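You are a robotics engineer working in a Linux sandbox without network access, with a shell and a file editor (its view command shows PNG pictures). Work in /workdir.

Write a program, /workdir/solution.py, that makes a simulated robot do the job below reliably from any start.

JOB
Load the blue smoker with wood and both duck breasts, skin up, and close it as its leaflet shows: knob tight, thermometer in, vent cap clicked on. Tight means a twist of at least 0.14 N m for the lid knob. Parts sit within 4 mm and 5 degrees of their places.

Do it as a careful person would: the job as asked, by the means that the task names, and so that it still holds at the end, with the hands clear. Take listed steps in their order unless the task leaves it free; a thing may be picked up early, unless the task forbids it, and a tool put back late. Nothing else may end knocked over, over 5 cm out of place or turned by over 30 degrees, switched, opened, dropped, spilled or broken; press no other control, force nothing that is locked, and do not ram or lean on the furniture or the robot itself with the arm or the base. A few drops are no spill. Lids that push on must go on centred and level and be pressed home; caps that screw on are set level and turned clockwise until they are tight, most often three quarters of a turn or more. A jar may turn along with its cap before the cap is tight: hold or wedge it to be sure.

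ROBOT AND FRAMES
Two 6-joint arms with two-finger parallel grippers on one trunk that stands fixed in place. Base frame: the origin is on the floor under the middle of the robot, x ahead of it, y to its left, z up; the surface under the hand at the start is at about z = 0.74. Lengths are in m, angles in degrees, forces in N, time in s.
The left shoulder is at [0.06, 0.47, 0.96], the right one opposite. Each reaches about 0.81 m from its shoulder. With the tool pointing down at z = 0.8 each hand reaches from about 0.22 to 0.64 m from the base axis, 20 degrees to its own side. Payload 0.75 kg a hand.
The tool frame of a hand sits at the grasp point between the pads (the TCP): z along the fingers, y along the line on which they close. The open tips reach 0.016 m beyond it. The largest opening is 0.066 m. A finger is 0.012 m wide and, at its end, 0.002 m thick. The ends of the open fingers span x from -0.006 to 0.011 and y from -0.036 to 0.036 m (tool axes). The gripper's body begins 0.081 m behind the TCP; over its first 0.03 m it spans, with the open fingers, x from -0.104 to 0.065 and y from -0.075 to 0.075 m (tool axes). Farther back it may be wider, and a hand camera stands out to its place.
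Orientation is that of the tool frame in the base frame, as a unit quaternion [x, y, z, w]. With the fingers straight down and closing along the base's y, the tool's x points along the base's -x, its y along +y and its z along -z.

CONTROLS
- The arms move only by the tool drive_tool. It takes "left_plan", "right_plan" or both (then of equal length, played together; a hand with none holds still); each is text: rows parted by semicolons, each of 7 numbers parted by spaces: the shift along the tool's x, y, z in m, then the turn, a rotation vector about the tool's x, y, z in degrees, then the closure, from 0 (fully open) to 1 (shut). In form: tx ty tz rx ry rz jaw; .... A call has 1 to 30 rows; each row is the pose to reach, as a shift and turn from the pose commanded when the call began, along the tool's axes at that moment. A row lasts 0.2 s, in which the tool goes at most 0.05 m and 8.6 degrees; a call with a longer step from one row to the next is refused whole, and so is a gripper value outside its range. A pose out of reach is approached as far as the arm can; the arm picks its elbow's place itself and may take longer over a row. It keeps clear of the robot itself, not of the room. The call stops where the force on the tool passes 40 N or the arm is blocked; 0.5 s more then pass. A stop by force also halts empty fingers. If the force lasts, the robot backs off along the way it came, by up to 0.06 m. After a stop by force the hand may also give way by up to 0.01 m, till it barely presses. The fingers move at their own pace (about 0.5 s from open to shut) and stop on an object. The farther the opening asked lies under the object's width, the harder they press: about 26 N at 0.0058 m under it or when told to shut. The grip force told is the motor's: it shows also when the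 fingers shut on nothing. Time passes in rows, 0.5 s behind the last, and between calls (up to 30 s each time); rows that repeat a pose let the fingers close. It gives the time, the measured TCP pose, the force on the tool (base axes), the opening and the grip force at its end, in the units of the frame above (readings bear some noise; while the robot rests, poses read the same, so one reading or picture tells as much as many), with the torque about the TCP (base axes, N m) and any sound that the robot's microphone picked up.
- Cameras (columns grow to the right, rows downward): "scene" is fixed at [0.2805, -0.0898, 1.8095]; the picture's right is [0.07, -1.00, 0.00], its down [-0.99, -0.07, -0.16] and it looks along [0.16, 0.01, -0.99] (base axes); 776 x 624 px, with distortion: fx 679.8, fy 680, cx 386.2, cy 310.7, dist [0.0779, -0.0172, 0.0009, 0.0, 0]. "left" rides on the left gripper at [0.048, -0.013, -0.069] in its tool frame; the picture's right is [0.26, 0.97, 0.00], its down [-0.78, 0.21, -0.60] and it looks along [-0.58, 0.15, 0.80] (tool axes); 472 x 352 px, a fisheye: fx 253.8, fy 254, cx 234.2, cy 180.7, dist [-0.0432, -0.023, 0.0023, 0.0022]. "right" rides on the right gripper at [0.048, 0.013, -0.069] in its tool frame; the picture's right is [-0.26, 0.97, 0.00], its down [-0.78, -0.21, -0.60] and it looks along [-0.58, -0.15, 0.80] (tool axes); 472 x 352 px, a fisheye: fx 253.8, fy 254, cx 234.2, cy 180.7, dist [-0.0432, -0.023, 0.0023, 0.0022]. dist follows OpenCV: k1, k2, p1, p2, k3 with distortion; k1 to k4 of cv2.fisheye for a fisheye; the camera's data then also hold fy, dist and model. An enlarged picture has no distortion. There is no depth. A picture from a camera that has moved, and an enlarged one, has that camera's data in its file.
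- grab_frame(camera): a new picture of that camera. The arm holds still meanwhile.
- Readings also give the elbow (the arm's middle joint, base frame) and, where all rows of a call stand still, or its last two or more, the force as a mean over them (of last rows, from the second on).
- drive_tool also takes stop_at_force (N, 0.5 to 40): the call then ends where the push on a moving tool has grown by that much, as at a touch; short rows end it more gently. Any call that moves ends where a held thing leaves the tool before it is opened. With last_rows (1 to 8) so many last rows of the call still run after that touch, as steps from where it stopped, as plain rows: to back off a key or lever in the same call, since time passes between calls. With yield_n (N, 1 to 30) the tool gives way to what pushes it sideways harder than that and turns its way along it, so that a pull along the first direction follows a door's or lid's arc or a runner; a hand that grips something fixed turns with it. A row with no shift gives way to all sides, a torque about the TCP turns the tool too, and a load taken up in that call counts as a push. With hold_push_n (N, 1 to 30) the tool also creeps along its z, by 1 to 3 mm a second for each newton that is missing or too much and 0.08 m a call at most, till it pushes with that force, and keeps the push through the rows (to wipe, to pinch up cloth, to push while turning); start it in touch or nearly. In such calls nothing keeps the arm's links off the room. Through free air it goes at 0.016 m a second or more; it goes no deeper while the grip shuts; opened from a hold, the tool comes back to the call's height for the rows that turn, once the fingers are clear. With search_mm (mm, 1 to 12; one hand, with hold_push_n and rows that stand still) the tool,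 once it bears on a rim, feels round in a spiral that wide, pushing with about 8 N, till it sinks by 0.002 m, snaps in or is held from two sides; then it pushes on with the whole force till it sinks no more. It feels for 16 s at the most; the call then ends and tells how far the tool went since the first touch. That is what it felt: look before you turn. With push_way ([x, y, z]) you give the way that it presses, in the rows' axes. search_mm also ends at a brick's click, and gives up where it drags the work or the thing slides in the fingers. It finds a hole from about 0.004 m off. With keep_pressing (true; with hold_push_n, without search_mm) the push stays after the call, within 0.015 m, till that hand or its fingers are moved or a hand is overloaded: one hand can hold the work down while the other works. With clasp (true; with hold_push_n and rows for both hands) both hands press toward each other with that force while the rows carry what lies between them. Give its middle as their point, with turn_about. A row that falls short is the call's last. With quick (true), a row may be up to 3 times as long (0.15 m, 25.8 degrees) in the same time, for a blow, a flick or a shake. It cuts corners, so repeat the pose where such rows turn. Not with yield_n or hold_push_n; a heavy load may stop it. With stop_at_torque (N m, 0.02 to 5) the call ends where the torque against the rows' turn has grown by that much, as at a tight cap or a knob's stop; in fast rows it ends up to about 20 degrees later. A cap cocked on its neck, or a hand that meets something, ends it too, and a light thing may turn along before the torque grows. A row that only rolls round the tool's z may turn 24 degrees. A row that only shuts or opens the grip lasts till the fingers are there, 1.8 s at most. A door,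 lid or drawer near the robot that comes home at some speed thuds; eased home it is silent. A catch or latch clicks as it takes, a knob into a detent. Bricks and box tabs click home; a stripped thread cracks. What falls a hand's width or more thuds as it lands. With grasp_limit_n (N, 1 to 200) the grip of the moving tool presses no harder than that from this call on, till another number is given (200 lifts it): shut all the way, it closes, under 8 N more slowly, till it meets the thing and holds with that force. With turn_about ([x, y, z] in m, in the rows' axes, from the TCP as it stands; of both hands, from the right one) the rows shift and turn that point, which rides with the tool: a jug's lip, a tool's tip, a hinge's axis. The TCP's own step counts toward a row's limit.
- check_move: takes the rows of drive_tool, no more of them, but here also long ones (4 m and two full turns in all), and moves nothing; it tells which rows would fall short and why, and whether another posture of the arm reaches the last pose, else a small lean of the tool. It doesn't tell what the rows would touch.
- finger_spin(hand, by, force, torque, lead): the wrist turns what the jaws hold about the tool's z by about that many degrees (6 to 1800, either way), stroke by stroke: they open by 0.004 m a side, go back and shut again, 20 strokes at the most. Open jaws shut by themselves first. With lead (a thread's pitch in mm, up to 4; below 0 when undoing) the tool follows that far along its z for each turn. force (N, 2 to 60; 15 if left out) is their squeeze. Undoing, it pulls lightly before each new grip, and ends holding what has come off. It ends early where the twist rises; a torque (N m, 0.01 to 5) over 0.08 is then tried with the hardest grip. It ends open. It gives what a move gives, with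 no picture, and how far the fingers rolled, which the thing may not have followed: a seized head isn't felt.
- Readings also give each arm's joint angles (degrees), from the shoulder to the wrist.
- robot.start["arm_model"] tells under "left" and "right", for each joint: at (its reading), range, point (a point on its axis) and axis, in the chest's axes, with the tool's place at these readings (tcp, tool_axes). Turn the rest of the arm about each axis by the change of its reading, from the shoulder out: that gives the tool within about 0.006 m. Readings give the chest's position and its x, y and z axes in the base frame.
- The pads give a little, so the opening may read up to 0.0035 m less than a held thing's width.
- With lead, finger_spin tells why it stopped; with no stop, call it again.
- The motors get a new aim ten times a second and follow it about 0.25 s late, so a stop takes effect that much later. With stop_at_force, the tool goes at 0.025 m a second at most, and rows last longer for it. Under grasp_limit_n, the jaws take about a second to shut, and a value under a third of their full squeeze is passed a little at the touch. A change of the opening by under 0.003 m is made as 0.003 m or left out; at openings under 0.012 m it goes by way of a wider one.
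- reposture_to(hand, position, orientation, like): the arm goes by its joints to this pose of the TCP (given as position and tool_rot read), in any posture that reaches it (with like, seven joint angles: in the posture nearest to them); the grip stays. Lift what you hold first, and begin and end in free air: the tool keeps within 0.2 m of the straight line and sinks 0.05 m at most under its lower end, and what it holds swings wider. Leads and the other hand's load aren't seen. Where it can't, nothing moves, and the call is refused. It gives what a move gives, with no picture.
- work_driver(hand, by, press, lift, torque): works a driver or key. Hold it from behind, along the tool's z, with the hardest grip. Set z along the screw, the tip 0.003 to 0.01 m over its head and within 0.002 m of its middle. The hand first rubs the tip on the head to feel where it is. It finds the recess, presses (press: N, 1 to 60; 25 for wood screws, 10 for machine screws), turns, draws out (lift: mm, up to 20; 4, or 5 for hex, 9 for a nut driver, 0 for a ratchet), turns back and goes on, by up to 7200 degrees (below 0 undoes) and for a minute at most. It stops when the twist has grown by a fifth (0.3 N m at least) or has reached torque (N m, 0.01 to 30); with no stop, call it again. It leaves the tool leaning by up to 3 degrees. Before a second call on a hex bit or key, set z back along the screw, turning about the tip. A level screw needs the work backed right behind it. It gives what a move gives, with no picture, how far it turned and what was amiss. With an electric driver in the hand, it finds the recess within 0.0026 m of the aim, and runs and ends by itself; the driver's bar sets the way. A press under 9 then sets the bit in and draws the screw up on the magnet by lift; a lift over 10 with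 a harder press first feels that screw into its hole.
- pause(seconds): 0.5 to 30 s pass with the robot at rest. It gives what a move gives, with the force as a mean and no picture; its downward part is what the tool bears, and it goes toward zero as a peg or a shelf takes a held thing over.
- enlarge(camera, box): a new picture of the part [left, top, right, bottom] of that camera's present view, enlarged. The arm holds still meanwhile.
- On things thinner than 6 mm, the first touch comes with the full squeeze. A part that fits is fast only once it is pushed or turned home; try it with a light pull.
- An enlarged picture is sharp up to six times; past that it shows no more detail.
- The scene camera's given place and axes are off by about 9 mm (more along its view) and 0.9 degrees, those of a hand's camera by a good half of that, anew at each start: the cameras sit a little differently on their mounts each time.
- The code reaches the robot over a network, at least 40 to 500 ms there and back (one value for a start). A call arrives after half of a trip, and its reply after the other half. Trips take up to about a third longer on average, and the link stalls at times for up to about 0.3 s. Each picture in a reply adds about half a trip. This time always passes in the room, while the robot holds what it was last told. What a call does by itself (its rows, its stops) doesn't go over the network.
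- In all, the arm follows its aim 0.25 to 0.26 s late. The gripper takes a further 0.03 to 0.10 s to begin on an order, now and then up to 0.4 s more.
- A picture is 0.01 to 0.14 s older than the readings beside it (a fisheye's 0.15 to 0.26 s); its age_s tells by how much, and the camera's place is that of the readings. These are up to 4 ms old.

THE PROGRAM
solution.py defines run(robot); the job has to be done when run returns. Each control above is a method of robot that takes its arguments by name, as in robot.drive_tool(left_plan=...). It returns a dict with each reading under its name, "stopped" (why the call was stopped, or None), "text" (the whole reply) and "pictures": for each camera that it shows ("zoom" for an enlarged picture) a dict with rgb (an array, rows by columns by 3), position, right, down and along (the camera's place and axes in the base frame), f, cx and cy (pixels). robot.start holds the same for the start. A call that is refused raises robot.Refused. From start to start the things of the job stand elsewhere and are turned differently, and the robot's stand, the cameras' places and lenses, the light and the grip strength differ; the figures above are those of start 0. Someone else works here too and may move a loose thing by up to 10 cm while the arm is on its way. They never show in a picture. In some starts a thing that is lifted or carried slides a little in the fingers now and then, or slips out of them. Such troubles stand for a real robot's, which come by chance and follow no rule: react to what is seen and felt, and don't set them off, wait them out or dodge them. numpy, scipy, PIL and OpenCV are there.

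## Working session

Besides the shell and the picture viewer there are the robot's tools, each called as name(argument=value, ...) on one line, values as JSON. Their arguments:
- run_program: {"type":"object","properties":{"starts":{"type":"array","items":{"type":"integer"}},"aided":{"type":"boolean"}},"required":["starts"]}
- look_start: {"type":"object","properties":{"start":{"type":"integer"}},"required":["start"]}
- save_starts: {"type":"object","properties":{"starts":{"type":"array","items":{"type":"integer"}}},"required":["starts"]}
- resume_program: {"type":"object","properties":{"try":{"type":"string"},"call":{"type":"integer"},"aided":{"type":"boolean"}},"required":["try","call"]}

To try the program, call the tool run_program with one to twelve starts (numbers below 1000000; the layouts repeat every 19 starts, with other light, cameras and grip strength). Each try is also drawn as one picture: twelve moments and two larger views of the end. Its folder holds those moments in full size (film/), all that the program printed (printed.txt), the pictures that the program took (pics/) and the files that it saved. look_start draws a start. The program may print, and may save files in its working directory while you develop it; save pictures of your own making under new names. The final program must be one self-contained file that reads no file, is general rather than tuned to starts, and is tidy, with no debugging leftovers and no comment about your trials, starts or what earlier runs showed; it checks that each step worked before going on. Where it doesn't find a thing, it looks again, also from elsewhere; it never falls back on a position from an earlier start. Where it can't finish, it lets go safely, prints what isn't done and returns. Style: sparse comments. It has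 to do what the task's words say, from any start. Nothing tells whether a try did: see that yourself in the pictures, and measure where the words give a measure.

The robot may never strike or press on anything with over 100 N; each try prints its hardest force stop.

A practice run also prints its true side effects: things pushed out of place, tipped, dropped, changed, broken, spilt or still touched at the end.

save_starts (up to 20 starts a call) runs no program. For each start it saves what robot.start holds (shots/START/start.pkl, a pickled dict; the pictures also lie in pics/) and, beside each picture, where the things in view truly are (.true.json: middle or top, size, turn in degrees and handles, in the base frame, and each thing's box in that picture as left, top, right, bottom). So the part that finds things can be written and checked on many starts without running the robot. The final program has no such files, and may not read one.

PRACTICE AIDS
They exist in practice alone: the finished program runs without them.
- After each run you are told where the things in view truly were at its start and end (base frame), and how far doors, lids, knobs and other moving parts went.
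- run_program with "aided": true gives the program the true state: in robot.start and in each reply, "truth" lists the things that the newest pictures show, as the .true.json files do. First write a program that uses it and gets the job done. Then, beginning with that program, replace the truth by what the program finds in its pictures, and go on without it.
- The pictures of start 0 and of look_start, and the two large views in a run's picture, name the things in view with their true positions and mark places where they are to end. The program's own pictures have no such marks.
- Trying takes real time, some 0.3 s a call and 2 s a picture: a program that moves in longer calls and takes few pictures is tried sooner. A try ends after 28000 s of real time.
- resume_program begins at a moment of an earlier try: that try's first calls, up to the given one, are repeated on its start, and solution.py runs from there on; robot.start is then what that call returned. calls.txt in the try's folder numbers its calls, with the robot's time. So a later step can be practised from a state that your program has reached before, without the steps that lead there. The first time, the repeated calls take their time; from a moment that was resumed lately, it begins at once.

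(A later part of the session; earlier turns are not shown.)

```bash
cd /workdir && cat src/g_survey.py src/h_plan.py
```

```text
# ---------------------------------------------------------------- finding the things

# Mean and spread of a colour, as tones less those of the table, and what any other colour counts.
COLOURS = {"wood": ((0, 0, 0), (0.4, 0.12, 0.045), 0.05), "blue": ((-0.17, 0.65, 0.05), (0.4, 0.25, 0.12), 0.02),
           "steel": ((0.2, 0.25, 0.01), (0.3, 0.1, 0.06), 0.05), "black": ((-0.25, 0.25, 0), (0.25, 0.12, 0.06), 0.05),
           "rubber": ((-0.95, 0.28, 0), (0.3, 0.15, 0.08), 0.05), "red": ((0, -0.35, -0.35), (0.3, 0.22, 0.15), 0.05),
           "skin": ((0.22, 0.08, 0.045), (0.25, 0.11, 0.075), 0.15), "cherry": ((0.17, 0, 0.01), (0.11, 0.1, 0.05), 0.35),
           "pale": ((0.18, 0.05, 0.04), (0.4, 0.3, 0.055), 0.05)}


def patch(x, y, z, a, b):
    return np.array([[x + i * a, y + k * b, z] for i in (-1, 0, 1) for k in (-1, 0, 1)])


AROUND = "wood", np.array([34 * rz(a)[:, 0] for a in range(0, 360, 30)])
PATCHES = {
    "pan": [("blue", patch(0, 0, 60, 52, 87))],
    "lid": [("blue", patch(0, 0, 40, 55, 45)), ("rubber", patch(0, GROMMET, 46, 2, 2))],
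    "guard": [("steel", patch(0, 0, 27, 42, 78))], "grid": [("wood", patch(0, 0, 2, 45, 78))],
    "block": [("pale", patch(0, 0, 13, 6, 5)), ("cherry", patch(0, 0, 17, 8, 7)), AROUND],
    "duck": [("skin", patch(0, 0, 24, 30, 8))],
    "knob": [("black", patch(0, 0, 22, 7, 7)), AROUND], "cap": [("red", patch(0, 0, 10, 4, 4))],
    "thermometer": [("steel", patch(0, 0, 48, 7, 7))], "stand": [("wood", patch(6, 0, 40, 1, 16))],
    "board": [("steel", np.vstack([patch(0, 0, 8, 6, 24), patch(0, 0, 8, 134, 27)]))],
}
ROUND = "knob", "cap", "thermometer"
SYMMETRY = {"lid": 360, "stand": 360} | dict.fromkeys(ROUND, 1)
TIPPED = {"block": [ry(90), rx(90)], "cap": [ry(90), ry(180)], "knob": [ry(61), ry(90), ry(180)],
          "thermometer": [ry(68), ry(90), ry(180)]}
ON_STAND = {"thermometer": flat(-18, 0, 0, 6), "cap": flat(22, 0, 0, 40)}
ORIGIN, CELLS, PITCH = np.array([50, -720]), (400, 680), 2


class TopView:
    """A picture redrawn from above on a level plane."""

    def __init__(self, shot, z):
        self.eye, self.z = shot.T[:3, 3], z
        x, y = np.indices(CELLS) * PITCH + ORIGIN[:, None, None]
        pixels = shot.project(np.dstack([x, y, np.full(CELLS, z)]))
        self.free = sample(shot.free, pixels, cv2.INTER_NEAREST) > 0
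        self.tones = sample(shot.tones, pixels)
        table = self.free & (abs(x - 375) < 145) & (abs(y + 100) < 330) & (self.tones[..., 1] < -0.12)
        self.tones -= np.median(self.tones[table], 0) if table.any() else 0

    def likeness(self, colour):
        mean, spread, least = COLOURS[colour]
        tones = self.tones - mean
        if colour == "cherry":
            tones[..., 0] -= cv2.resize(median_filter(self.tones[::4, ::4, 0], 9), CELLS[::-1])
        return (least + (1 - least) * np.exp(-0.5 * ((tones / spread) ** 2).sum(2)) * self.free).astype("f4")

    def edge_maps(self):
        """The strength of edges for eight directions of their normal."""
        gx, gy = np.gradient(self.tones, axis=(0, 1))
        sizes = [norm(gx * np.cos(a) + gy * np.sin(a), axis=2) for a in np.arange(8) * np.pi / 8]
        sizes = [np.maximum(0, sizes[k] - 0.7 * sizes[(k + 4) % 8]) for k in range(8)]
        return [np.where(self.free, cv2.GaussianBlur(cv2.dilate(size / (size + 0.03), np.ones((2, 2))), (0, 0), 0.8),
                         0.2).astype("f4") for size in sizes]

    def cells(self, points):
        points = self.eye + (points - self.eye) * (self.z - self.eye[2]) / (points[:, 2:] - self.eye[2])
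        return (points[:, :2] - ORIGIN) / PITCH


def search(shot, sort, z, patches, rest=np.eye(3), area=None):
    """The scores and poses at which a picture looks most like a thing resting at height z, within an area."""
    kind, found = KINDS[sort], []
    view = TopView(shot, z + 0.6 * kind.size[2])
    edges, colours = view.edge_maps(), [view.likeness(colour) for colour, _ in patches]
    half = int(np.clip((view.eye[2] - z) / 16, 20, 60))
    period = 360 if abs(rest[2, 2]) < 0.9 and sort in ROUND else SYMMETRY.get(sort, 180)
    yaws = np.arange(0, period, np.clip(800 // kind.size[:2].max(), 4, 10))
    tile = np.dstack(np.indices((2 * half, 2 * half))) * PITCH

    def mean_at(maps, cells, weights):
        total = np.zeros((2 * half, 2 * half), "f4")
        for image, (i, k), weight in zip(maps, np.rint(cells).astype(int) - half, weights):
            if 0 <= i <= CELLS[0] - 2 * half and 0 <= k <= CELLS[1] - 2 * half:
                total += weight * image[i:i + 2 * half, k:k + 2 * half]
        return total / (np.sum(weights) + 1e-9)

    for x, y in itertools.product(np.arange(190, 700, 2 * half * PITCH), np.arange(-560, 500, 2 * half * PITCH)):
        places = tile + [x, y]
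        for yaw in yaws:
            T = kind.lying(rz(yaw) @ rest, *places[half, half], z)
            score = (places[..., 0] < 720) * (area(places, yaw) if area else 1.0)
            for image, (_, points) in zip(colours, patches):
                score = score * mean_at([image] * len(points), view.cells(apply(T, points)), [1] * len(points))
            if score.max() < 0.15:
                continue
            rows = visible_edges(kind, T, view.eye, [])
            points = apply(T, rows[:, :3])
            cells = view.cells(points)
            tangent = view.cells(points + rows[:, 3:6] @ T[:3, :3].T) - cells
            bins = (np.rint(np.arctan2(tangent[:, 1], tangent[:, 0]) * 8 / np.pi).astype(int) + 4) % 8
            score = np.sqrt(score) * mean_at([edges[k] for k in bins], cells, rows[:, 12])
            for _ in range(4):
                i, k = np.unravel_index(score.argmax(), score.shape)
                found.append((score[i, k], places[i, k], yaw))
                score[max(0, i - 8):i + 9, max(0, k - 8):k + 9] = 0
    best = []
    for score, place, yaw in sorted(found, key=lambda item: -item[0])[:600]:
        if score > 0.15 and all(norm(place - other) > 0.6 * kind.size[:2].min() for _, other, _ in best):
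            best.append((score, place, yaw))
    return [(score, kind.lying(rz(yaw) @ rest, *place, z)) for score, place, yaw in best[:4]]


def leaning(kind, T, layout):
    """The pose in which a flat thing let down at T comes to rest on the bodies under it."""
    steps = [np.arange(1.5 - size / 2, size / 2, 3) for size in kind.size[:2]]
    points = apply(T, [(x, y, 0) for x, y in itertools.product(*steps)])
    cloud = np.c_[points[:, :2] - T[:2, 3], heights(points, layout)]
    planes = Solid(np.r_[cloud, np.zeros((1, 3))]).planes
    plane = max(planes[planes[:, 2] > 0.01], key=lambda plane: plane[3] / plane[2])
    tilt = unit(np.cross(EZ, plane[:3])) * np.degrees(np.arccos(plane[2]))
    return pose([*T[:2, 3], -plane[3] / plane[2]], turn(tilt) @ T[:3, :3])


class Survey(World):
    """Keeps track of what stands where on the table."""

    def __init__(self, robot):
        super().__init__(robot)
        self.left_end, self.bare = -np.inf, None
        for name, T in ON_STAND.items():
            self.things[name].attach(self.things["stand"], T, [1, 1, 0.3, 0.5, 0.5, 2])

    def rise(self, arm, z=905):
        for _ in range(4):
            try:
                if arm.place()[2, 3] < z - 8:
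                    arm.go(at_height(arm.place(), z), 20)
            except Stopped:
                if arm.held:
                    raise

    def park_arms(self):
        for arm in self.arms:
            if not arm.parked:
                self.rise(arm)
                arm.jump(pose([50, arm.side * 200, 1030], rz(-arm.side * 90) @ DOWN))
                arm.parked = True

    def suppose(self, thing, T, camera, blocks, firm):
        """Puts a thing where a camera seems to show it, as unsure as that camera's pose."""
        relative = inv(camera()) @ T

        def seen():
            eye, there = camera()[:3, 3], camera() @ relative
            position = eye + (there[:3, 3] - eye) * (T[2, 3] - eye[2]) / (there[2, 3] - eye[2])
            return pose(position, rz(yaw_of(there @ inv(T))) @ T[:3, :3])

        shift, spin = 3 + thing.kind.size.max() / 40, 2 + 250 / thing.kind.size.max()
        rise, tilt = (4, 7) if not firm else (0.7, 2) if is_tipped(T) else (0.3, 0.1)
        thing.parent, thing.found = None, True
        self.belief.derive(thing.name, seen, blocks, [shift, shift, rise, tilt, tilt, spin])

    def searches(self, thing):
        """Where and how to search for a thing, in order: the height, colours, ways of resting and area."""
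        sort, last, board = thing.sort, thing.last, self.things["board"]
        riders = [other for other in self.things.values() if other.parent is thing and other.found]
        plain, upright = PATCHES[sort][:sort not in ("pan", "grid")], [np.eye(3)]
        full = PATCHES[sort] + [(colour, apply(self.belief[other.name], points))
                                for other in riders for colour, points in PATCHES[other.sort]]

        def on_board(places, yaw):
            local = (places - board.place()[:2, 3]) @ board.place()[:2, :2]
            return (abs(local) < [100, 12]).all(2) & (abs(wrap(yaw - yaw_of(board.place()), 180)) < 12)

        def near(places, _):
            return norm(places - last[:2, 3], axis=2) < 140

        if sort == "duck" and board.known() and last is None:
            yield TABLE + board.kind.size[2], full, upright, on_board
        if last is not None:
            yield thing.kind.lowest(last), plain, upright + TIPPED.get(sort, []), near
        yield TABLE + (thing.slot[3] if thing.slot else 0), plain if riders and sort != "stand" else full, upright, None
        if last is not None and sort in TIPPED:
            yield TABLE, plain, TIPPED[sort], None

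    def candidates(self, thing, shot, z, patches, rests, area):
        """The likely poses of a thing, the likeliest first."""
        free, usual = shot.free.copy(), -90 if thing.last is None else yaw_of(thing.last)
        for other in self.known():
            if other.sort == thing.sort or not area:
                for solid in other.kind.solids:
                    shot.hide(other.place(), solid, 0)
        places = [place for rest in rests for place in search(shot, thing.sort, z, patches, rest, area)]
        places.sort(key=lambda place: -place[0])
        shot.free = free
        trace("FIND", thing.name, area and area.__name__, [(round(float(s), 2), T[:2, 3], round(tilt_of(T))) for s, T in places[:6]])  # DEV
        return [T if is_tipped(T) or (thing.sort in SYMMETRY and not thing.slot)
                else flat(*T[:2, 3], wrap(yaw_of(T) - usual, 180) + usual, T[2, 3]) for _, T in places[:9]]

    def restings(self, thing, T, eye):
        """The poses that a thing appearing at T may have, each with its bearer, if seated, and whether it lies flat."""
        kind, layout = thing.kind, self.layout(thing)
        sight = apply(T, kind.middle) - eye

        def at(z):
            return pose(T[:3, 3] + sight * (z - kind.lowest(T)) / sight[2], T[:3, :3])

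        if thing.slot:
            return [(T, None, True)]
        seats = [(self.things[name], flat(0, y, 0, z)) for sort, name, y, z in SLOTS if sort == thing.sort]
        seats += [(self.things["stand"], seat) for sort, seat in ON_STAND.items() if sort == thing.sort]
        seats = [(bearer, bearer.place() @ seat) for bearer, seat in seats if bearer.known() and not is_tipped(T)]
        seated = [(at(U[2, 3]), bearer, True) for bearer, U in seats if norm((at(U[2, 3]) - U)[:2, 3]) < 10]
        z = kind.lowest(T)
        for _ in range(2):
            z = heights(apply(at(z), [kind.middle]), layout)[0]
        firm = np.ptp(heights(apply(at(z), kind.middle + 0.8 * (kind.wire - kind.middle)), layout)) < 2
        poses = [at(z)]
        if not firm and not is_tipped(T) and thing.sort not in ROUND:
            poses += [U for U in (at(TABLE), leaning(kind, at(z / 2 + TABLE / 2 + 5), layout)) if not is_tipped(U)]
        return seated + [(U, None, firm) for U in poses]

    def find_in(self, thing, shot, camera, blocks):
        """Searches a picture for a thing and checks the likely places, on enlarged pictures if it is the scene's."""
        before, parent, best = self.belief.save(), thing.parent, None
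        most = least = {"grid": 0.45, "block": 0.6}.get(thing.sort, 0.55)
        for how in list(self.searches(thing)):
            shot.T = camera()
            for T in self.candidates(thing, shot, *how) if most < least + 0.12 else []:
                if most >= least + 0.12 and norm((T - best[1])[:2, 3]) > 45:
                    continue
                close = shot if shot.fisheye else self.zoom(apply(T, thing.kind.wire), 30)
                for U, bearer, firm in self.restings(thing, T, camera()[:3, 3]) if close else []:
                    self.suppose(thing, U, camera, blocks, firm)
                    share = self.locate(close, camera, blocks, thing, 0.4, doubts=(0,))
                    share += 0.1 * (tilt_of(U) > 150) + 0.06 * bool(bearer) - 0.04 * (not firm)
                    trace("   as", round(tilt_of(U)), U[:3, 3], bearer and bearer.name, firm, round(share, 2), "->", thing.place()[:3, 3], round(tilt_of(thing.place())))  # DEV
                    if share > most:
                        most, best = share, (self.belief.save(), U, bearer)
                    self.belief.restore(before)
                    thing.parent, thing.found = parent, False
                keep(close)  # DEV
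        if best:
            saved, U, bearer = best
            self.belief.restore(saved)
            thing.parent, thing.found = None, True
            if bearer:
                thing.rest(bearer, (inv(bearer.place()) @ U)[2, 3], 1.5, 1.5)
            audit(self, thing, None)  # DEV
        return thing.found

    def scan(self, thing):
        """Searches for a thing with the hands' cameras, beginning near where it last was."""
        last = (400, 0) if thing.last is None else thing.last[:2, 3]
        views = [np.array([x, y]) for x in (300, 470) for y in (-400, -200, 0, 200, 380)]
        for x, y in sorted(views, key=lambda view: norm(view + [60, 0] - last)):
            arm = self.arms[0 if y > 0 else 1]
            T = pose([x, y, 980], ry(8) @ DOWN)
            if arm.joints_for(T) is not None:
                if not arm.parked and not self.arms[arm.side > 0].parked:
                    self.park_arms()
                arm.jump(T)
                arm.open()
                self.look(arm)
                found = self.find_in(thing, self.shot, arm.camera, arm.blocks + [arm.mount])
                self.park_arms()
                if found:
                    return True
        return False

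    def survey(self):
        """Checks the things on the table against a new scene picture and finds those that have gone."""
        self.park_arms()
        shot = self.overview = Shot(self.robot.grab_frame(camera="scene")["pictures"]["scene"])
        shot.T = self.scene_camera()
        self.hide_arms(shot)
        trace("SURVEY #%d" % mark(shot)); self.focus = None  # DEV
        for thing in self.things.values():
            if not thing.found and thing.last is not None:
                self.find_in(thing, shot, self.scene_camera, ["scene"])
        standing = [thing for thing in self.things.values() if not thing.parent]
        riding = [thing for thing in self.things.values() if thing.parent and not thing.slot and thing.sort != "pan"]
        for things in (standing, riding):
            for thing in things:
                if (thing.found and self.in_view(shot, thing) > 0.5
                        and self.fit_thing(shot, self.scene_camera, ["scene"], thing, 2) < 0.55
                        and not self.look_from_above(thing)[thing]):
                    thing.lose()
            for thing in [thing for thing in things
                          if not thing.found and not self.find_in(thing, shot, self.scene_camera, ["scene"])]:
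                if not self.scan(thing):
                    raise Trouble(f"the {thing.sort} is nowhere to be seen")
        shot.T = self.scene_camera()
        keep(shot)  # DEV
        self.map_table(shot)

    def map_table(self, shot):
        """Notes the table's area that is in view and well away from things that are no part of the job."""
        view = TopView(shot, TABLE)
        for thing in self.known():
            shot.hide(thing.place(), Solid(thing.kind.wire), 12)
        unlike = (view.likeness("wood") < 0.15) & ((view.tones[..., 0] > 0.05) | (view.tones[..., 2] < -0.1))
        foreign = cv2.medianBlur((unlike & TopView(shot, TABLE).free).astype("u1"), 5)
        foreign[:(240 - ORIGIN[0]) // PITCH] = 0
        self.bare = view.free & (cv2.distanceTransform(1 - foreign, cv2.DIST_L2, 3) * PITCH > 50)
        self.left_end = max(self.left_end, *(apply(thing.place(), thing.kind.wire)[:, 1].max() for thing in self.known()))

    def is_bare(self, points):
        i, k = np.clip((points[:, :2] - ORIGIN) // PITCH, 0, np.subtract(CELLS, 1)).astype(int).T
        return self.bare[i, k].all() and points[:, 1].max() < self.left_end - 35


# ---------------------------------------------------------------- grasps and places

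class Hold:
    """The tool's pose on a thing, with the fingertips at a point."""

    def __init__(self, point, R, width, room, cost):
        self.point, self.T, self.cost = point, pose(point - R @ TIP, R), cost
        self.width, self.opening, self.release = width, min(OPEN, width + 2 * room), min(OPEN, width + 7)
        self.least = max(1.2, min(width - 4, 0.8 * width))
        self.note = round(yaw_of(R @ DOWN)), round(tilt_of(R @ DOWN)), room  # DEV


def holds(point, widths, lean, tilts=(0,), rooms=(8, 4.5)):
    """Holds for each direction of the closing line in widths that lean by up to lean and reach down to a point."""
    return [Hold(point + 4.8 * abs(ry(a)[0, 2]) * EZ, rz(yaw) @ rx(tilt) @ ry(-a) @ DOWN, width, room,
                 (a / 20) ** 2 + (tilt / 4) ** 2 + (room < 7))
            for yaw, width in widths.items() for a in range(-(lean // 10) * 5, lean + 1, 5)
            for tilt in tilts for room in rooms]


def slanted(z, widths):
    """Holds through a point of a thing's axis from all sides, for when it has tipped over."""
    turns = [(rz(yaw) @ ry(a) @ DOWN, width) for yaw, width in widths.items() for a in range(-175, 180, 10)]
    return [Hold(z * EZ + 3 * R[:, 2], R, width, 7, 0) for R, width in turns]


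def all_round(width, step=15):
    return dict.fromkeys(range(0, 360, step), width)


SIDEWAYS, BLOCK_WIDTHS = (0, -3, 3, -6, 6), {-3: 26.5, 87: 30.3, 177: 26.5, 267: 30.3}
HOLDS = {
    "block": holds((0, 0, 3.5), BLOCK_WIDTHS, 30),
    "duck": holds((0, 0, 4), {0: 50, 180: 50}, 40, SIDEWAYS),
    "guard": holds((0, 0, 28.5), {90: 12, 270: 12}, 45, SIDEWAYS, (10,)),
    "grid": holds((0, 0, 10), {0: 3, 180: 3}, 45, SIDEWAYS, (10,)),
    "lid": holds((0, 0, 42), all_round(6), 35, rooms=(10,)),
    "knob": holds((0, 0, 13), all_round(36), 0),
    "cap": holds((0, 0, 5), all_round(24), 0),
    "thermometer": holds((0, 0, 41), all_round(36), 0),
    "stand": holds((0, 0, 18), {0: 44, 180: 44}, 30),
}
SLANTED = {"block": slanted(8.5, BLOCK_WIDTHS), "cap": slanted(8.5, all_round(24, 45)),
           "knob": slanted(19, all_round(36, 45)), "thermometer": slanted(44.5, all_round(36, 45))}
for _hold in HOLDS["knob"]:
    _hold.T[:2, 3] = 0
CAP_TOP = holds((0, 0, 17), all_round(0), 0, rooms=(17,))
LONG_WALLS = [hold for x in (-66.5, 66.5) for hold in holds((x, 0, 49.5), {90: 3, 270: 3}, 45, SIDEWAYS, (8,))]
SHORT_WALLS = {z: [hold for y in (-101.5, 101.5) for hold in holds((0, y, z), {0: 3, 180: 3}, 30, SIDEWAYS, (7,))]
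               for z in (42, 52)}
BAR_ENDS = [hold for y in (-43, 43) for hold in holds((0, y, 28.5), {90: 12, 270: 12}, 45, SIDEWAYS, (10,))]


def strain(arm, T):
    """What a tool pose costs for being near the end of the arm's reach."""
    q = ik(arm.side, T) if T[2, 2] < -0.55 else None
    if q is None or q[2] < 41 or q[4] < 14 or q[4] > 115 or abs(q[5]) > 162:
        return np.inf
    return (max(0, 65 - q[2]) / 12) ** 2 + (max(0, abs(q[5]) - 140) / 15) ** 2 + (max(0, 30 - q[4]) / 10) ** 2


def crowding(T, width, kind, place, layout):
    """What a tool pose costs for being near the thing it takes and those around."""
    hand = hand_body(round(width))
    if hand.lowest(T) < TABLE + 2 or HOUSING.lowest(T) < TABLE + 8:
        return np.inf
    gap = clearance(hand, T, layout, 8)
    return np.inf if gap < 2 or hand.gap(T, kind, place, 2) < 1 else (8 - gap) ** 2 / 10


def plan_move(arms, sort, start, goals, before, after, limit=40.0):
    """The cheapest (cost, arm, hold, goal) that takes a thing from start to one of the goals, or None."""
    kind, options, best, picks = KINDS[sort], [], None, {}
    tipped = start is not None and is_tipped(start)
    for arm, hold in itertools.product(arms, SLANTED.get(sort, []) if tipped else HOLDS[sort]):
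        cost = hold.cost + (strain(arm, start @ hold.T) if start is not None else 0)
        if tipped:
            cost += (tilt_of(start @ hold.T @ pose(R=DOWN)) / 30) ** 2 + (20 * (start @ hold.T)[2, 1]) ** 2
        if cost < limit:
            options += [(cost + strain(arm, goal @ hold.T), arm, hold, goal) for goal in goals]
    for cost, arm, hold, goal in sorted(options, key=lambda option: option[0]):
        if cost >= limit:
            break
        if start is not None:
            if hold not in picks:
                picks[hold] = crowding(start @ hold.T, hold.opening, kind, start, before)
            cost += picks[hold]
        if cost < limit:
            cost += crowding(goal @ hold.T, hold.release, kind, goal, after)
        if cost < limit - 0.2 and (start is None or arm.path(raised(start @ hold.T, 70), raised(goal @ hold.T, 70), 60)):
            best, limit = (cost, arm, hold, goal), cost - 0.3
    return best


def plan_touch(arms, thing, choices, layout):
    """The best (arm, hold) for working on a thing where it is."""
    def cost(option):
        arm, hold = option
        T = thing.place() @ hold.T
        return hold.cost + strain(arm, T) + (8 - clearance(hand_body(round(hold.opening)), T, layout, 8)) ** 2 / 10

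    best = min(itertools.product(arms, choices), key=cost)
    if cost(best) == np.inf:
        raise Trouble(f"no hand reaches the {thing.sort}")
    return best


def plan_drag(arms, thing, choices, goal, layout):
    """The (arm, hold, pose) that slides a thing farthest toward a goal with the least strain, or None."""
    start, options, best, limit = thing.place(), [], None, np.inf
    way = between(start, goal)
    for arm, hold in itertools.product(arms, choices):
        worst = 0
        for share in np.linspace(0, 1, 13):
            worst = max(worst, strain(arm, nudge(start, share * way) @ hold.T))
            if worst == np.inf:
                break
            pushing = (start[:3, :3] @ hold.point)[:2] @ way[:2] < 0
            if share * norm(way[:2]) > 15 or share == 1:
                options.append((hold.cost / 2 + worst + 3 * worst ** 2 + 2 * pushing + 25 * (1 - share), arm, hold, nudge(start, share * way)))
    for cost, arm, hold, end in sorted(options, key=lambda option: option[0]):
        for T in (start, end):
            if cost < limit:
                cost += crowding(T @ hold.T, hold.opening, thing.kind, T, layout)
        if cost < limit:
            best, limit = (arm, hold, end), cost
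    return best
```

```bash
cd /workdir && cat src/i_hands.py src/k_job.py src/z_run.py
```

```text
# ---------------------------------------------------------------- handling

WEIGHTS = {"pan": 12, "lid": 4.6, "guard": 1.8, "duck": 1.6, "stand": 1.3, "grid": 0.7}  # N
GRIPS = {"duck": 5, "cap": 3}  # N; anything else takes the full grip
DEPTHS = {"guard": 17, "grid": 15.5, "lid": 7, "knob": 8, "cap": 10.5, "thermometer": 34}  # from first touch to seat
UNGUIDED, PEGS = ("block", "guard", "duck"), ("knob", "thermometer")


class Hands(Survey):
    """Taking, carrying, sliding and setting down."""

    def confirm(self, arm, thing):
        self.belief.blur(thing.name, [0.4, 0.4, 0, 0, 0, 0.4])
        if not self.look(arm, thing)[thing]:
            raise Trouble(f"the {thing.sort} is not where it was")

    def approach(self, arm, thing, hold):
        """Brings the open hand over a thing; returns what gives the tool pose at a height above the hold."""
        def aim(height=0.0):
            return raised(thing.place() @ hold.T, height)

        trace("GRASP", thing.name, arm.name, hold.note, thing.place()[:3, 3])  # DEV
        planned, arm.hold = thing.place(), hold
        arm.jump(at_height(aim(), max(915, aim(90)[2, 3])))
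        arm.open()
        self.look(arm)
        arm.jaw = 1 - hold.opening / OPEN
        for height in (55, 22):
            arm.go(aim(height))
            self.confirm(arm, thing)
            if norm(between(planned, thing.place())[:3 if thing.sort in ROUND else 6]) > 20:
                raise Trouble(f"the {thing.sort} stands otherwise than planned")
        return aim

    def enclose(self, arm, thing, hold):
        aim = self.approach(arm, thing, hold)
        arm.go(aim(7), 8)
        arm.settle(aim(7), 1.0)
        arm.creep(aim())
        arm.settle(aim())
        self.look(arm, thing); audit(self, thing, None); trace("  grasp miss", between(aim(), arm.place()))  # DEV

    def grip(self, arm, thing):
        most = arm.hold.width + (7 if thing.sort == "pan" else 3)
        arm.shut(GRIPS.get(thing.sort, 200))
        if arm.width > most and thing.sort in GRIPS:  # a light grip stalls if the fingertips rub on something
            arm.creep(raised(arm.place(), 2.5))
            arm.shut(GRIPS[thing.sort])
        if not arm.hold.least < arm.width < most:
            raise Trouble(f"the fingers closed to {arm.width:.0f} mm on the {thing.sort}")

    def grasp(self, arm, thing, hold):
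        self.enclose(arm, thing, hold)
        self.grip(arm, thing)
        thing.origin = thing.parent, self.belief[thing.name]
        relative = inv(arm.place()) @ thing.place()
        relative[1, 3] -= apply(relative, hold.point)[1]
        thing.attach(arm, relative, [1.2, 1, 1.2, 1.5, 2, 1.5])
        arm.held = thing

    def let_go(self, arm, parent, z, shift=2.0, spin=2.0):
        thing = arm.held
        thing.rest(parent, z, shift, spin)
        arm.held = None
        arm.relax()
        arm.open(arm.hold.release)
        arm.go(raised(arm.place(), 50), 12)
        self.look(arm, thing)
        audit(self, thing, thing.parent)  # DEV

    def check_load(self, arm, *things):
        """Looks at how the held thing sits, and at some other things."""
        thing = arm.held
        if arm.width < arm.hold.least:
            raise Trouble(f"the {thing.sort} slipped out")
        self.belief.blur(thing.name, [0.25, 0.1, 0.25, 0.3, 0.5, 0.2])
        shares = self.look(arm, *things)
        if things and thing.kind.size.max() > 100:
            audit(self, thing, things[0])  # DEV
            self.belief.blur(thing.name, [1.5, 1.5, 0.3, 0, 0, 0.8])
            for other, share in self.look_from_above(*things, thing).items():
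                shares[other] += share
        for other, share in shares.items():
            if not share and (other is thing or self.in_view(self.shot, other) > 0.3):
                raise Trouble(f"the {other.sort} is not seen from the hand")

    def carry(self, arm, goal):
        """Takes the held thing to a tool pose, as low as what stands on the way allows."""
        thing, start = arm.held, arm.place()
        layout, hand = self.layout(thing), hand_body(round(arm.width))
        for z in max(start[2, 3], goal[2, 3]) + np.arange(0, 150, 12):
            path = arm.path(at_height(start, z), at_height(goal, z))
            tools = [arm.place(q) for q in path or []]
            if path and all(clearance(thing.kind, T @ self.belief[thing.name], layout, 14) >= 14
                            and clearance(hand, T, layout, 14) >= 14 for T in tools):
                if z > start[2, 3] + 2:
                    arm.go(at_height(start, z), 15)
                arm.go(at_height(goal, z), 20)
                if z > goal[2, 3] + 2:
                    arm.go(goal, 12)
                return
        raise Trouble(f"there is no way for the {thing.sort}")

    def hover(self, arm, aim, parent, height):
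        """Lifts the held thing and brings it over its place."""
        thing = arm.held
        arm.load = -WEIGHTS.get(thing.sort, 0) * EZ
        arm.go(raised(arm.place(), 22), 8)
        self.check_load(arm)
        self.carry(arm, aim(height))
        if parent:
            self.belief.blur(parent.blocks[-1], [0.7, 0.7, 0, 0, 0, 0.3])
        for _ in range(3):
            self.check_load(arm, *[parent] * bool(parent))
            audit(self, thing, parent)  # DEV
            miss = between(arm.place(), aim(height))
            if norm(miss[:2]) < 2.5 and norm(miss[3:]) < 1.5:
                break
            arm.go(aim(height), 8)

    def line_up(self, arm, aim, parent, height):
        """Brings the held thing closely over its place."""
        foot = self.belief[arm.held.name][:3, 3]
        if norm((aim(height) - arm.place())[:3, 3]) > 5:
            arm.go(aim(height), 10)
        for _ in range(3):
            arm.settle(aim(height), point=foot)
            self.check_load(arm, parent)
            audit(self, arm.held, parent)  # DEV
            if norm(between(arm.place() @ pose(foot), aim(height) @ pose(foot))[[0, 1, 5]]) < 0.9:
                break

    def lower(self, arm, aim, height, stir=0.0):
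        """Sets the held thing down from a height above its place, feeling for it; tells how high it came to rest."""
        foot = self.belief[arm.held.name][:3, 3]
        if stir:
            arm.creep(aim(height - 3), foot, learn=False)
            height -= 11
            miss = arm.creep(aim(height), foot, stir, learn=False)
            trace("  stirred to", round(height, 1), "miss", miss)  # DEV
            if miss[2] < -4:
                return height - miss[2]
        for height in np.linspace(height, -2.5, int(height / 6) + 3)[1:]:
            miss = arm.creep(aim(height), foot, learn=False)
            trace("  lowered to", round(height, 1), "miss", miss)  # DEV
            if miss[2] < -4:
                break
        return height - miss[2]

    def seat(self, arm, aim, parent):
        """Lowers the held thing into its seat, feeling for the way in."""
        sort = arm.held.sort
        depth, peg = DEPTHS.get(sort, 0), sort in PEGS
        gap = depth + 4.5 + peg if depth else 7
        for stir in (2, 3.5, 4.5):
            self.line_up(arm, aim, parent, gap)
            rest = self.lower(arm, aim, gap, stir * (sort not in PEGS + UNGUIDED))
            trace("REST", sort, rest)  # DEV
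            if peg and rest > 3:
                arm.press(6, **{"search_mm": 4} if rest > depth - 5 - depth / 10 else {})
                rest = (arm.place() - aim())[2, 3]
                trace("REST after search", rest)  # DEV
            if rest < 3.5 + depth / 12:
                if sort in UNGUIDED:
                    self.line_up(arm, aim, parent, max(rest, 0) + 0.5)
                return
        raise Trouble(f"the {sort} does not go into its seat")

    def put(self, arm, parent, goal):
        """Carries the held thing to a pose on the table or on another thing and lets it go there."""
        thing = arm.held

        def aim(above=0.0):
            return raised((parent.place() @ goal if parent else goal) @ inv(self.belief[thing.name]), above)

        miss = between(arm.place(), aim())
        if parent and thing.sort in UNGUIDED and norm(miss[:3]) < 9 and norm(miss[3:]) < 12:
            self.check_load(arm, parent)
            self.line_up(arm, aim, parent, 2)
        elif parent:
            self.hover(arm, aim, parent, max(parent.kind.size[2] + 15 - goal[2, 3], 20))
            self.seat(arm, aim, parent)
        else:
            self.hover(arm, aim, None, 22)
            arm.go(aim(7), 10)
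            self.lower(arm, aim, 7)
        self.let_go(arm, parent, goal[2, 3])

    def set_aside(self, thing, plan):
        _, arm, hold, goal = plan
        self.grasp(arm, thing, hold)
        self.put(arm, None, goal)

    def drag(self, thing, choices, goal):
        plan = plan_drag(self.arms, thing, choices, goal, self.layout(thing))
        if not plan:
            raise Trouble(f"no hand can slide the {thing.sort}")
        arm, hold, end = plan
        self.grasp(arm, thing, hold)
        aim = end @ inv(self.belief[thing.name])
        arm.load = unit(arm.place()[:3, 3] - aim[:3, 3]) * WEIGHTS[thing.sort]
        with suppress(Trouble):
            way = between(arm.place(), aim)
            if norm(way[:2]) > 40:
                arm.go(nudge(aim, -way * 25 / norm(way[:2])), 10)
            arm.go(aim, 6)
        self.let_go(arm, None, TABLE, 5, 4)

    def free_hand(self, arm):
        """Puts back what a hand still holds, or else lowers it where it is, and opens the fingers."""
        thing = arm.held
        if thing:
            with suppress(Trouble):
                self.grip(arm, thing)
                self.put(arm, *thing.origin)
        if arm.held:
            with suppress(Trouble):
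                while arm.width > arm.hold.least and arm.creep(raised(arm.place(), -8), learn=False)[2] > -5:
                    pass
            thing.rest(None, TABLE, 5, 5)
            thing.lose()
            arm.held = None
        if arm.jaw == 1:
            arm.open(max(arm.width + 7, arm.hold.release))


# ---------------------------------------------------------------- making room

TURNS = {"block": (0, 180), "guard": (0, 180), "grid": (0, 180), "knob": range(0, 360, 45), "cap": range(0, 360, 45)}


def seats(slot, base, near=None):
    """The poses that fill a slot of a bearer at base, or only the one nearest to a pose."""
    sort, _, y, z = slot
    poses = [base @ flat(0, y, yaw, z) for yaw in TURNS.get(sort, (0,))]
    return poses if near is None else [min(poses, key=lambda T: norm(between(near, T)))]


class Bench(Hands):
    """The pan is too heavy to lift and too far off to load, so it is slid nearer through a cleared lane."""

    bench = None

    def choose_bench(self):
        pan = self.things["pan"].place()
        board, grid = (apply(thing.place(), thing.kind.wire)[:, 1] for thing in map(self.things.get, ("board", "grid")))
        start = pan[1, 3]
        y = min(np.clip(grid.max() + 86, 0, 25), board.min() - 84)
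        if y - 45 < start < y + 7 and start > -130:
            y = start
        self.bench = flat(305, y, -90)

    def lane(self):
        (x, start), y = self.things["pan"].place()[:2, 3], self.bench[1, 3]
        return Body([box((x - 112, x + 112), (min(y - 80, start), max(y + 76, start + 1)), (TABLE, TABLE + 62)),
                     box((182, max(x, 415)), (y - 80, y + 76), (TABLE, TABLE + 62))]), np.eye(4)

    def delivery(self, thing, spot, layout):
        """What it will cost to bring a thing, or what it bears, from a spot into the smoker."""
        cost, smoker = 0, [(PLATFORM, np.eye(4)), (KINDS["pan"], self.bench)]
        for part in self.things.values():
            slots = [slot for slot in SLOTS if slot[0] == part.sort]
            if slots and part.rides(thing):
                base = raised(self.bench, 55 * (slots[0][1] == "lid"))
                plan = plan_move(self.arms, part.sort, spot @ inv(thing.place()) @ part.place(),
                                 seats(slots[0], base)[:3], layout + smoker, smoker)
                cost += plan[0] if plan else np.inf
        return cost

    def spots(self, thing, layout, rather_not=()):
        """Free spots on the table near the robot with what they cost, the best first."""
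        here, found = thing.place(), []
        yaws = {"guard": (0, -90, 90, 180), "stand": (-90,), "grid": (-90, 90)}.get(thing.sort, (yaw_of(here),))
        for x, y, yaw in itertools.product(range(215, 440, 15), range(-500, 460, 15), yaws):
            spot = flat(x, y, yaw)
            outline = apply(spot, thing.kind.wire)
            cost = norm((spot - here)[:2, 3]) / 100 + abs(wrap(yaw - yaw_of(here))) / 90
            if outline[:, 0].min() > 200 and self.is_bare(outline):
                gap = min(body.gap_to(apply(inv(T), outline), 40) for body, T in layout)
                if gap > 12:
                    cost += sum(3 * (body.gap_to(apply(inv(T), outline), 40) < 22) for body, T in rather_not)
                    found.append((cost + ((40 - gap) / 14) ** 2, spot))
        return sorted(found, key=lambda item: item[0])

    def plan_aside(self, thing, keep_free, movable=(), reserve=False):
        """The best plan to set a thing aside so that it can be fetched later, or None."""
        layout, best, limit = self.layout(thing, *movable), None, 40
        loose = [(other.kind, other.place()) for other in movable
                 if clearance(other.kind, other.place(), keep_free) > 12]
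        for cost, spot in self.spots(thing, layout + keep_free, loose):
            if cost >= limit:
                break
            if clearance(thing.kind, spot, layout + keep_free) < 12:
                continue
            plan = plan_move(self.arms, thing.sort, None if reserve else thing.place(), [spot], layout, layout,
                             limit - cost)
            if plan:
                cost += plan[0] + self.delivery(thing, spot, layout)
                if cost < limit:
                    best, limit = plan, cost - 1.5
        return best

    def clear_lane(self):
        """Takes the next thing out of the pan's way; tells whether there was one."""
        pan, guard, grid = (self.things[name] for name in ("pan", "guard", "grid"))
        small = [thing for thing in self.known() if thing.sort in ("stand", "block", "knob") and not thing.parent]
        keep_free = [self.lane()]
        in_lane = [thing for thing in small + [grid, guard] if not thing.parent
                   and clearance(thing.kind, thing.place(), keep_free) < (-3 if thing is grid else 10)]
        if guard in in_lane:
            plan = self.plan_aside(guard, keep_free, small, True)
            if plan:
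                keep_free.append((guard.kind, plan[3]))
        for thing in small + in_lane:
            if thing in in_lane or clearance(thing.kind, thing.place(), keep_free) < 10:
                plan = self.plan_aside(thing, keep_free[:1] if thing is guard else keep_free)
                if thing is guard and thing.place()[0, 3] > 500 and (not plan or plan[0] > 9):
                    self.drag(thing, BAR_ENDS, nudge(thing.place(), np.r_[-130, np.zeros(5)]))
                elif plan:
                    self.set_aside(thing, plan)
                else:
                    raise Trouble(f"there is no room for the {thing.sort}")
                return True
        for thing in small:
            if self.delivery(thing, thing.place(), self.layout(thing, pan)) == np.inf:
                plan = self.plan_aside(thing, keep_free)
                if plan:
                    self.set_aside(thing, plan)
                    return True
        return False

    def fetch_pan(self):
        """Does the next step of bringing the pan to where the hands can load it; tells whether there was one."""
        pan = self.things["pan"]
        (x, y), far = pan.place()[:2, 3], pan.place()[0, 3] > 450
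        if far or self.bench is None:
            self.choose_bench()
        goal = self.bench
        if x < goal[0, 3] + 20 and abs(y - goal[1, 3]) < 25 and abs(wrap(yaw_of(pan.place()) + 90)) < 15:
            return False
        if not self.clear_lane():
            if abs(y - goal[1, 3]) > (7 if far else 20):
                board, slant = self.things["board"], 0.15 * abs(y - goal[1, 3])
                nearest = min(x, apply(board.place(), board.kind.wire)[:, 0].max() + 118) if far else goal[0, 3]
                self.drag(pan, LONG_WALLS, flat(np.clip(nearest, x - slant, x + slant), goal[1, 3], -90))
            else:
                self.drag(pan, SHORT_WALLS[52 if self.things["grid"].slot else 42], goal)
        return True


# ---------------------------------------------------------------- the job

class Job(Bench):
    tight = snapped = False
    latest = None

    def open_slots(self):
        return [slot for slot in SLOTS if all(thing.slot != slot for thing in self.things.values())]

    def load(self, slot):
        """Brings the part that is easiest to fetch into a slot, or first to where a hand can fetch it."""
        bearer = self.things[slot[1]]
        parts = [thing for thing in self.known() if thing.sort == slot[0] and not thing.slot]
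        parts = [thing for thing in parts if thing.parent is bearer] or parts
        plans = []
        for thing in parts:
            goals = seats(slot, bearer.place(), thing.place() if thing.parent is bearer else None)
            plan = plan_move(self.arms, thing.sort, thing.place(), goals, self.layout(thing), self.layout(thing))
            if plan:
                plans.append((plan, thing))
        if not plans:
            for thing in parts:
                thing = self.things[thing.blocks[-1]] if thing.parent is not bearer else thing
                plan = self.plan_aside(thing, [])
                if plan:
                    return self.set_aside(thing, plan)
            raise Trouble(f"no hand can bring the {slot[0]}")
        (_, arm, hold, goal), thing = min(plans, key=lambda item: item[0][0])
        goal = inv(bearer.place()) @ goal
        self.grasp(arm, thing, hold)
        self.put(arm, bearer, goal)
        thing.slot, thing.tries, self.latest = slot, thing.tries + 1, thing.sort
        if thing.sort == "lid":  # it hides the pan, so it stands for the whole smoker from here on
            thing.rest(None, TABLE + slot[3], 1, 0.5)
            bearer.attach(thing, flat(0, 0, 0, -slot[3]), [0.7, 0.7, 0.2, 0.1, 0.1, 0.4])

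    def inspect(self):
        """Measures the parts last put in; one that is off its place has to be put in again."""
        root = self.things[self.things["pan"].blocks[-1]]
        parts = [thing for thing in self.known() if thing.sort == self.latest and thing.slot and thing is not root]
        shot = self.zoom(apply(root.place(), root.kind.wire), 25)
        self.belief.blur(root.name, [1.5, 1.5, 0, 0, 0, 0.7])
        self.locate(shot, self.scene_camera, ["scene"], root, 0.3)
        for thing in parts:
            self.belief.blur(thing.name, [2, 2, 0, 0, 0, 1.5])
            seen = self.locate(shot, self.scene_camera, ["scene"], thing, 0.4)
            T = self.belief[thing.name]
            shift, spin = np.hypot(T[0, 3], T[1, 3] - thing.slot[2]), abs(wrap(yaw_of(T), 180)) * (thing.sort not in ROUND)
            trace("INSPECT", thing.name, round(seen, 2), T[:3, 3], round(shift, 1), round(spin, 1)); audit(self, thing, thing.parent)  # DEV
            if not seen or shift > min(3.6, 2.3 + 0.3 * thing.tries) or spin > min(4.5, 2.9 + 0.4 * thing.tries):
                print(f"The {thing.sort} is {shift:.1f} mm and {spin:.1f} degrees off its place.")
                thing.slot = None
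                if not seen:
                    thing.lose()
        keep(shot)  # DEV

    def tighten(self):
        """Runs the knob down in long strokes, then turns it on in small steps until the twist is enough."""
        knob = self.things["knob"]
        knob.attach(knob.parent, flat(0, 0, 0, 42), [0.3, 0.3, 1.5, 0.2, 0.2, 1])
        arm, hold = plan_touch(self.arms, knob, HOLDS["knob"], self.layout(knob))
        self.enclose(arm, knob, hold)
        for _ in range(9):
            arm.roll(-150 - arm.q[5], 20)
            self.grip(arm, knob)
            if not arm.roll(280, 10, stop_at_torque=0.1):
                trace("STROKE stop", arm.q[5], arm.twist())  # DEV
                for _ in range(15):
                    arm.roll(1.5, 2)
                    trace("  twist", round(arm.q[5], 1), round(arm.twist(), 2))  # DEV
                    if arm.twist() > 0.27:
                        self.tight = True
                        break
            for _ in range(14 * self.tight):  # DEV
                arm.roll(3, 4); trace("  twist+", round(arm.q[5], 1), round(arm.q[5] - arm.aim[5], 2), round(arm.twist(), 2))  # DEV
                if arm.twist() > 0.6: break  # DEV
            arm.open(hold.opening)
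            if self.tight:
                knob.rest(knob.parent, 40, 0.3, 1)
                return self.rise(arm, 930)
        raise Trouble("the knob does not get tight")

    def snap(self):
        """Presses the cap home with the shut fingers."""
        cap = self.things["cap"]
        arm, hold = plan_touch(self.arms, cap, CAP_TOP, self.layout(cap))
        aim = self.approach(arm, cap, hold)
        arm.shut(200)
        arm.go(aim(5), 8)
        arm.settle(aim(5))
        arm.creep(aim(), learn=False)
        arm.clicked = False
        for force in (10, 16, 23, 30):
            arm.press(force)
            self.snapped = arm.clicked
            if self.snapped:
                cap.rest(cap.parent, 40, 0.3, 1)
                return self.rise(arm, 930)
        raise Trouble("the cap does not click on")

    def step(self):
        """Looks at the table and does what is next; tells whether there was anything to do."""
        self.survey()
        if self.latest:
            self.inspect()
        slots = self.open_slots()
        save_state(self, slots[:1])  # DEV
        if not self.things["lid"].slot and self.fetch_pan():
            return True
        if self.things["knob"].slot and not self.tight:
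            self.tighten()
        elif self.things["cap"].slot and not self.snapped:
            self.snap()
        elif slots:
            self.load(slots[0])
        else:
            return False
        return True

    def left_to_do(self):
        return ([f"put in the {slot[0]}" for slot in self.open_slots()]
                + ["tighten the knob"] * (not self.tight) + ["click the cap on"] * (not self.snapped))


def do_job(job):
    troubles = (Trouble, job.robot.Refused)
    failures = 0
    for _ in range(70):
        try:
            if not job.step():
                break
        except troubles as trouble:
            print(f"Setback: {trouble}.")
            trace("!!!", trouble)  # DEV
            failures += 1
            for arm in job.arms:
                if arm.hold and not arm.parked:
                    arm.hold.cost += 1.5
                with suppress(*troubles):
                    job.free_hand(arm)
            if failures > 5:
                break
    with suppress(*troubles):
        job.park_arms()
    print("Not done: " + ", ".join(job.left_to_do()) + "." if job.left_to_do() else "The smoker is loaded and closed.")


def run(robot):
    do_job(Job(robot))
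```

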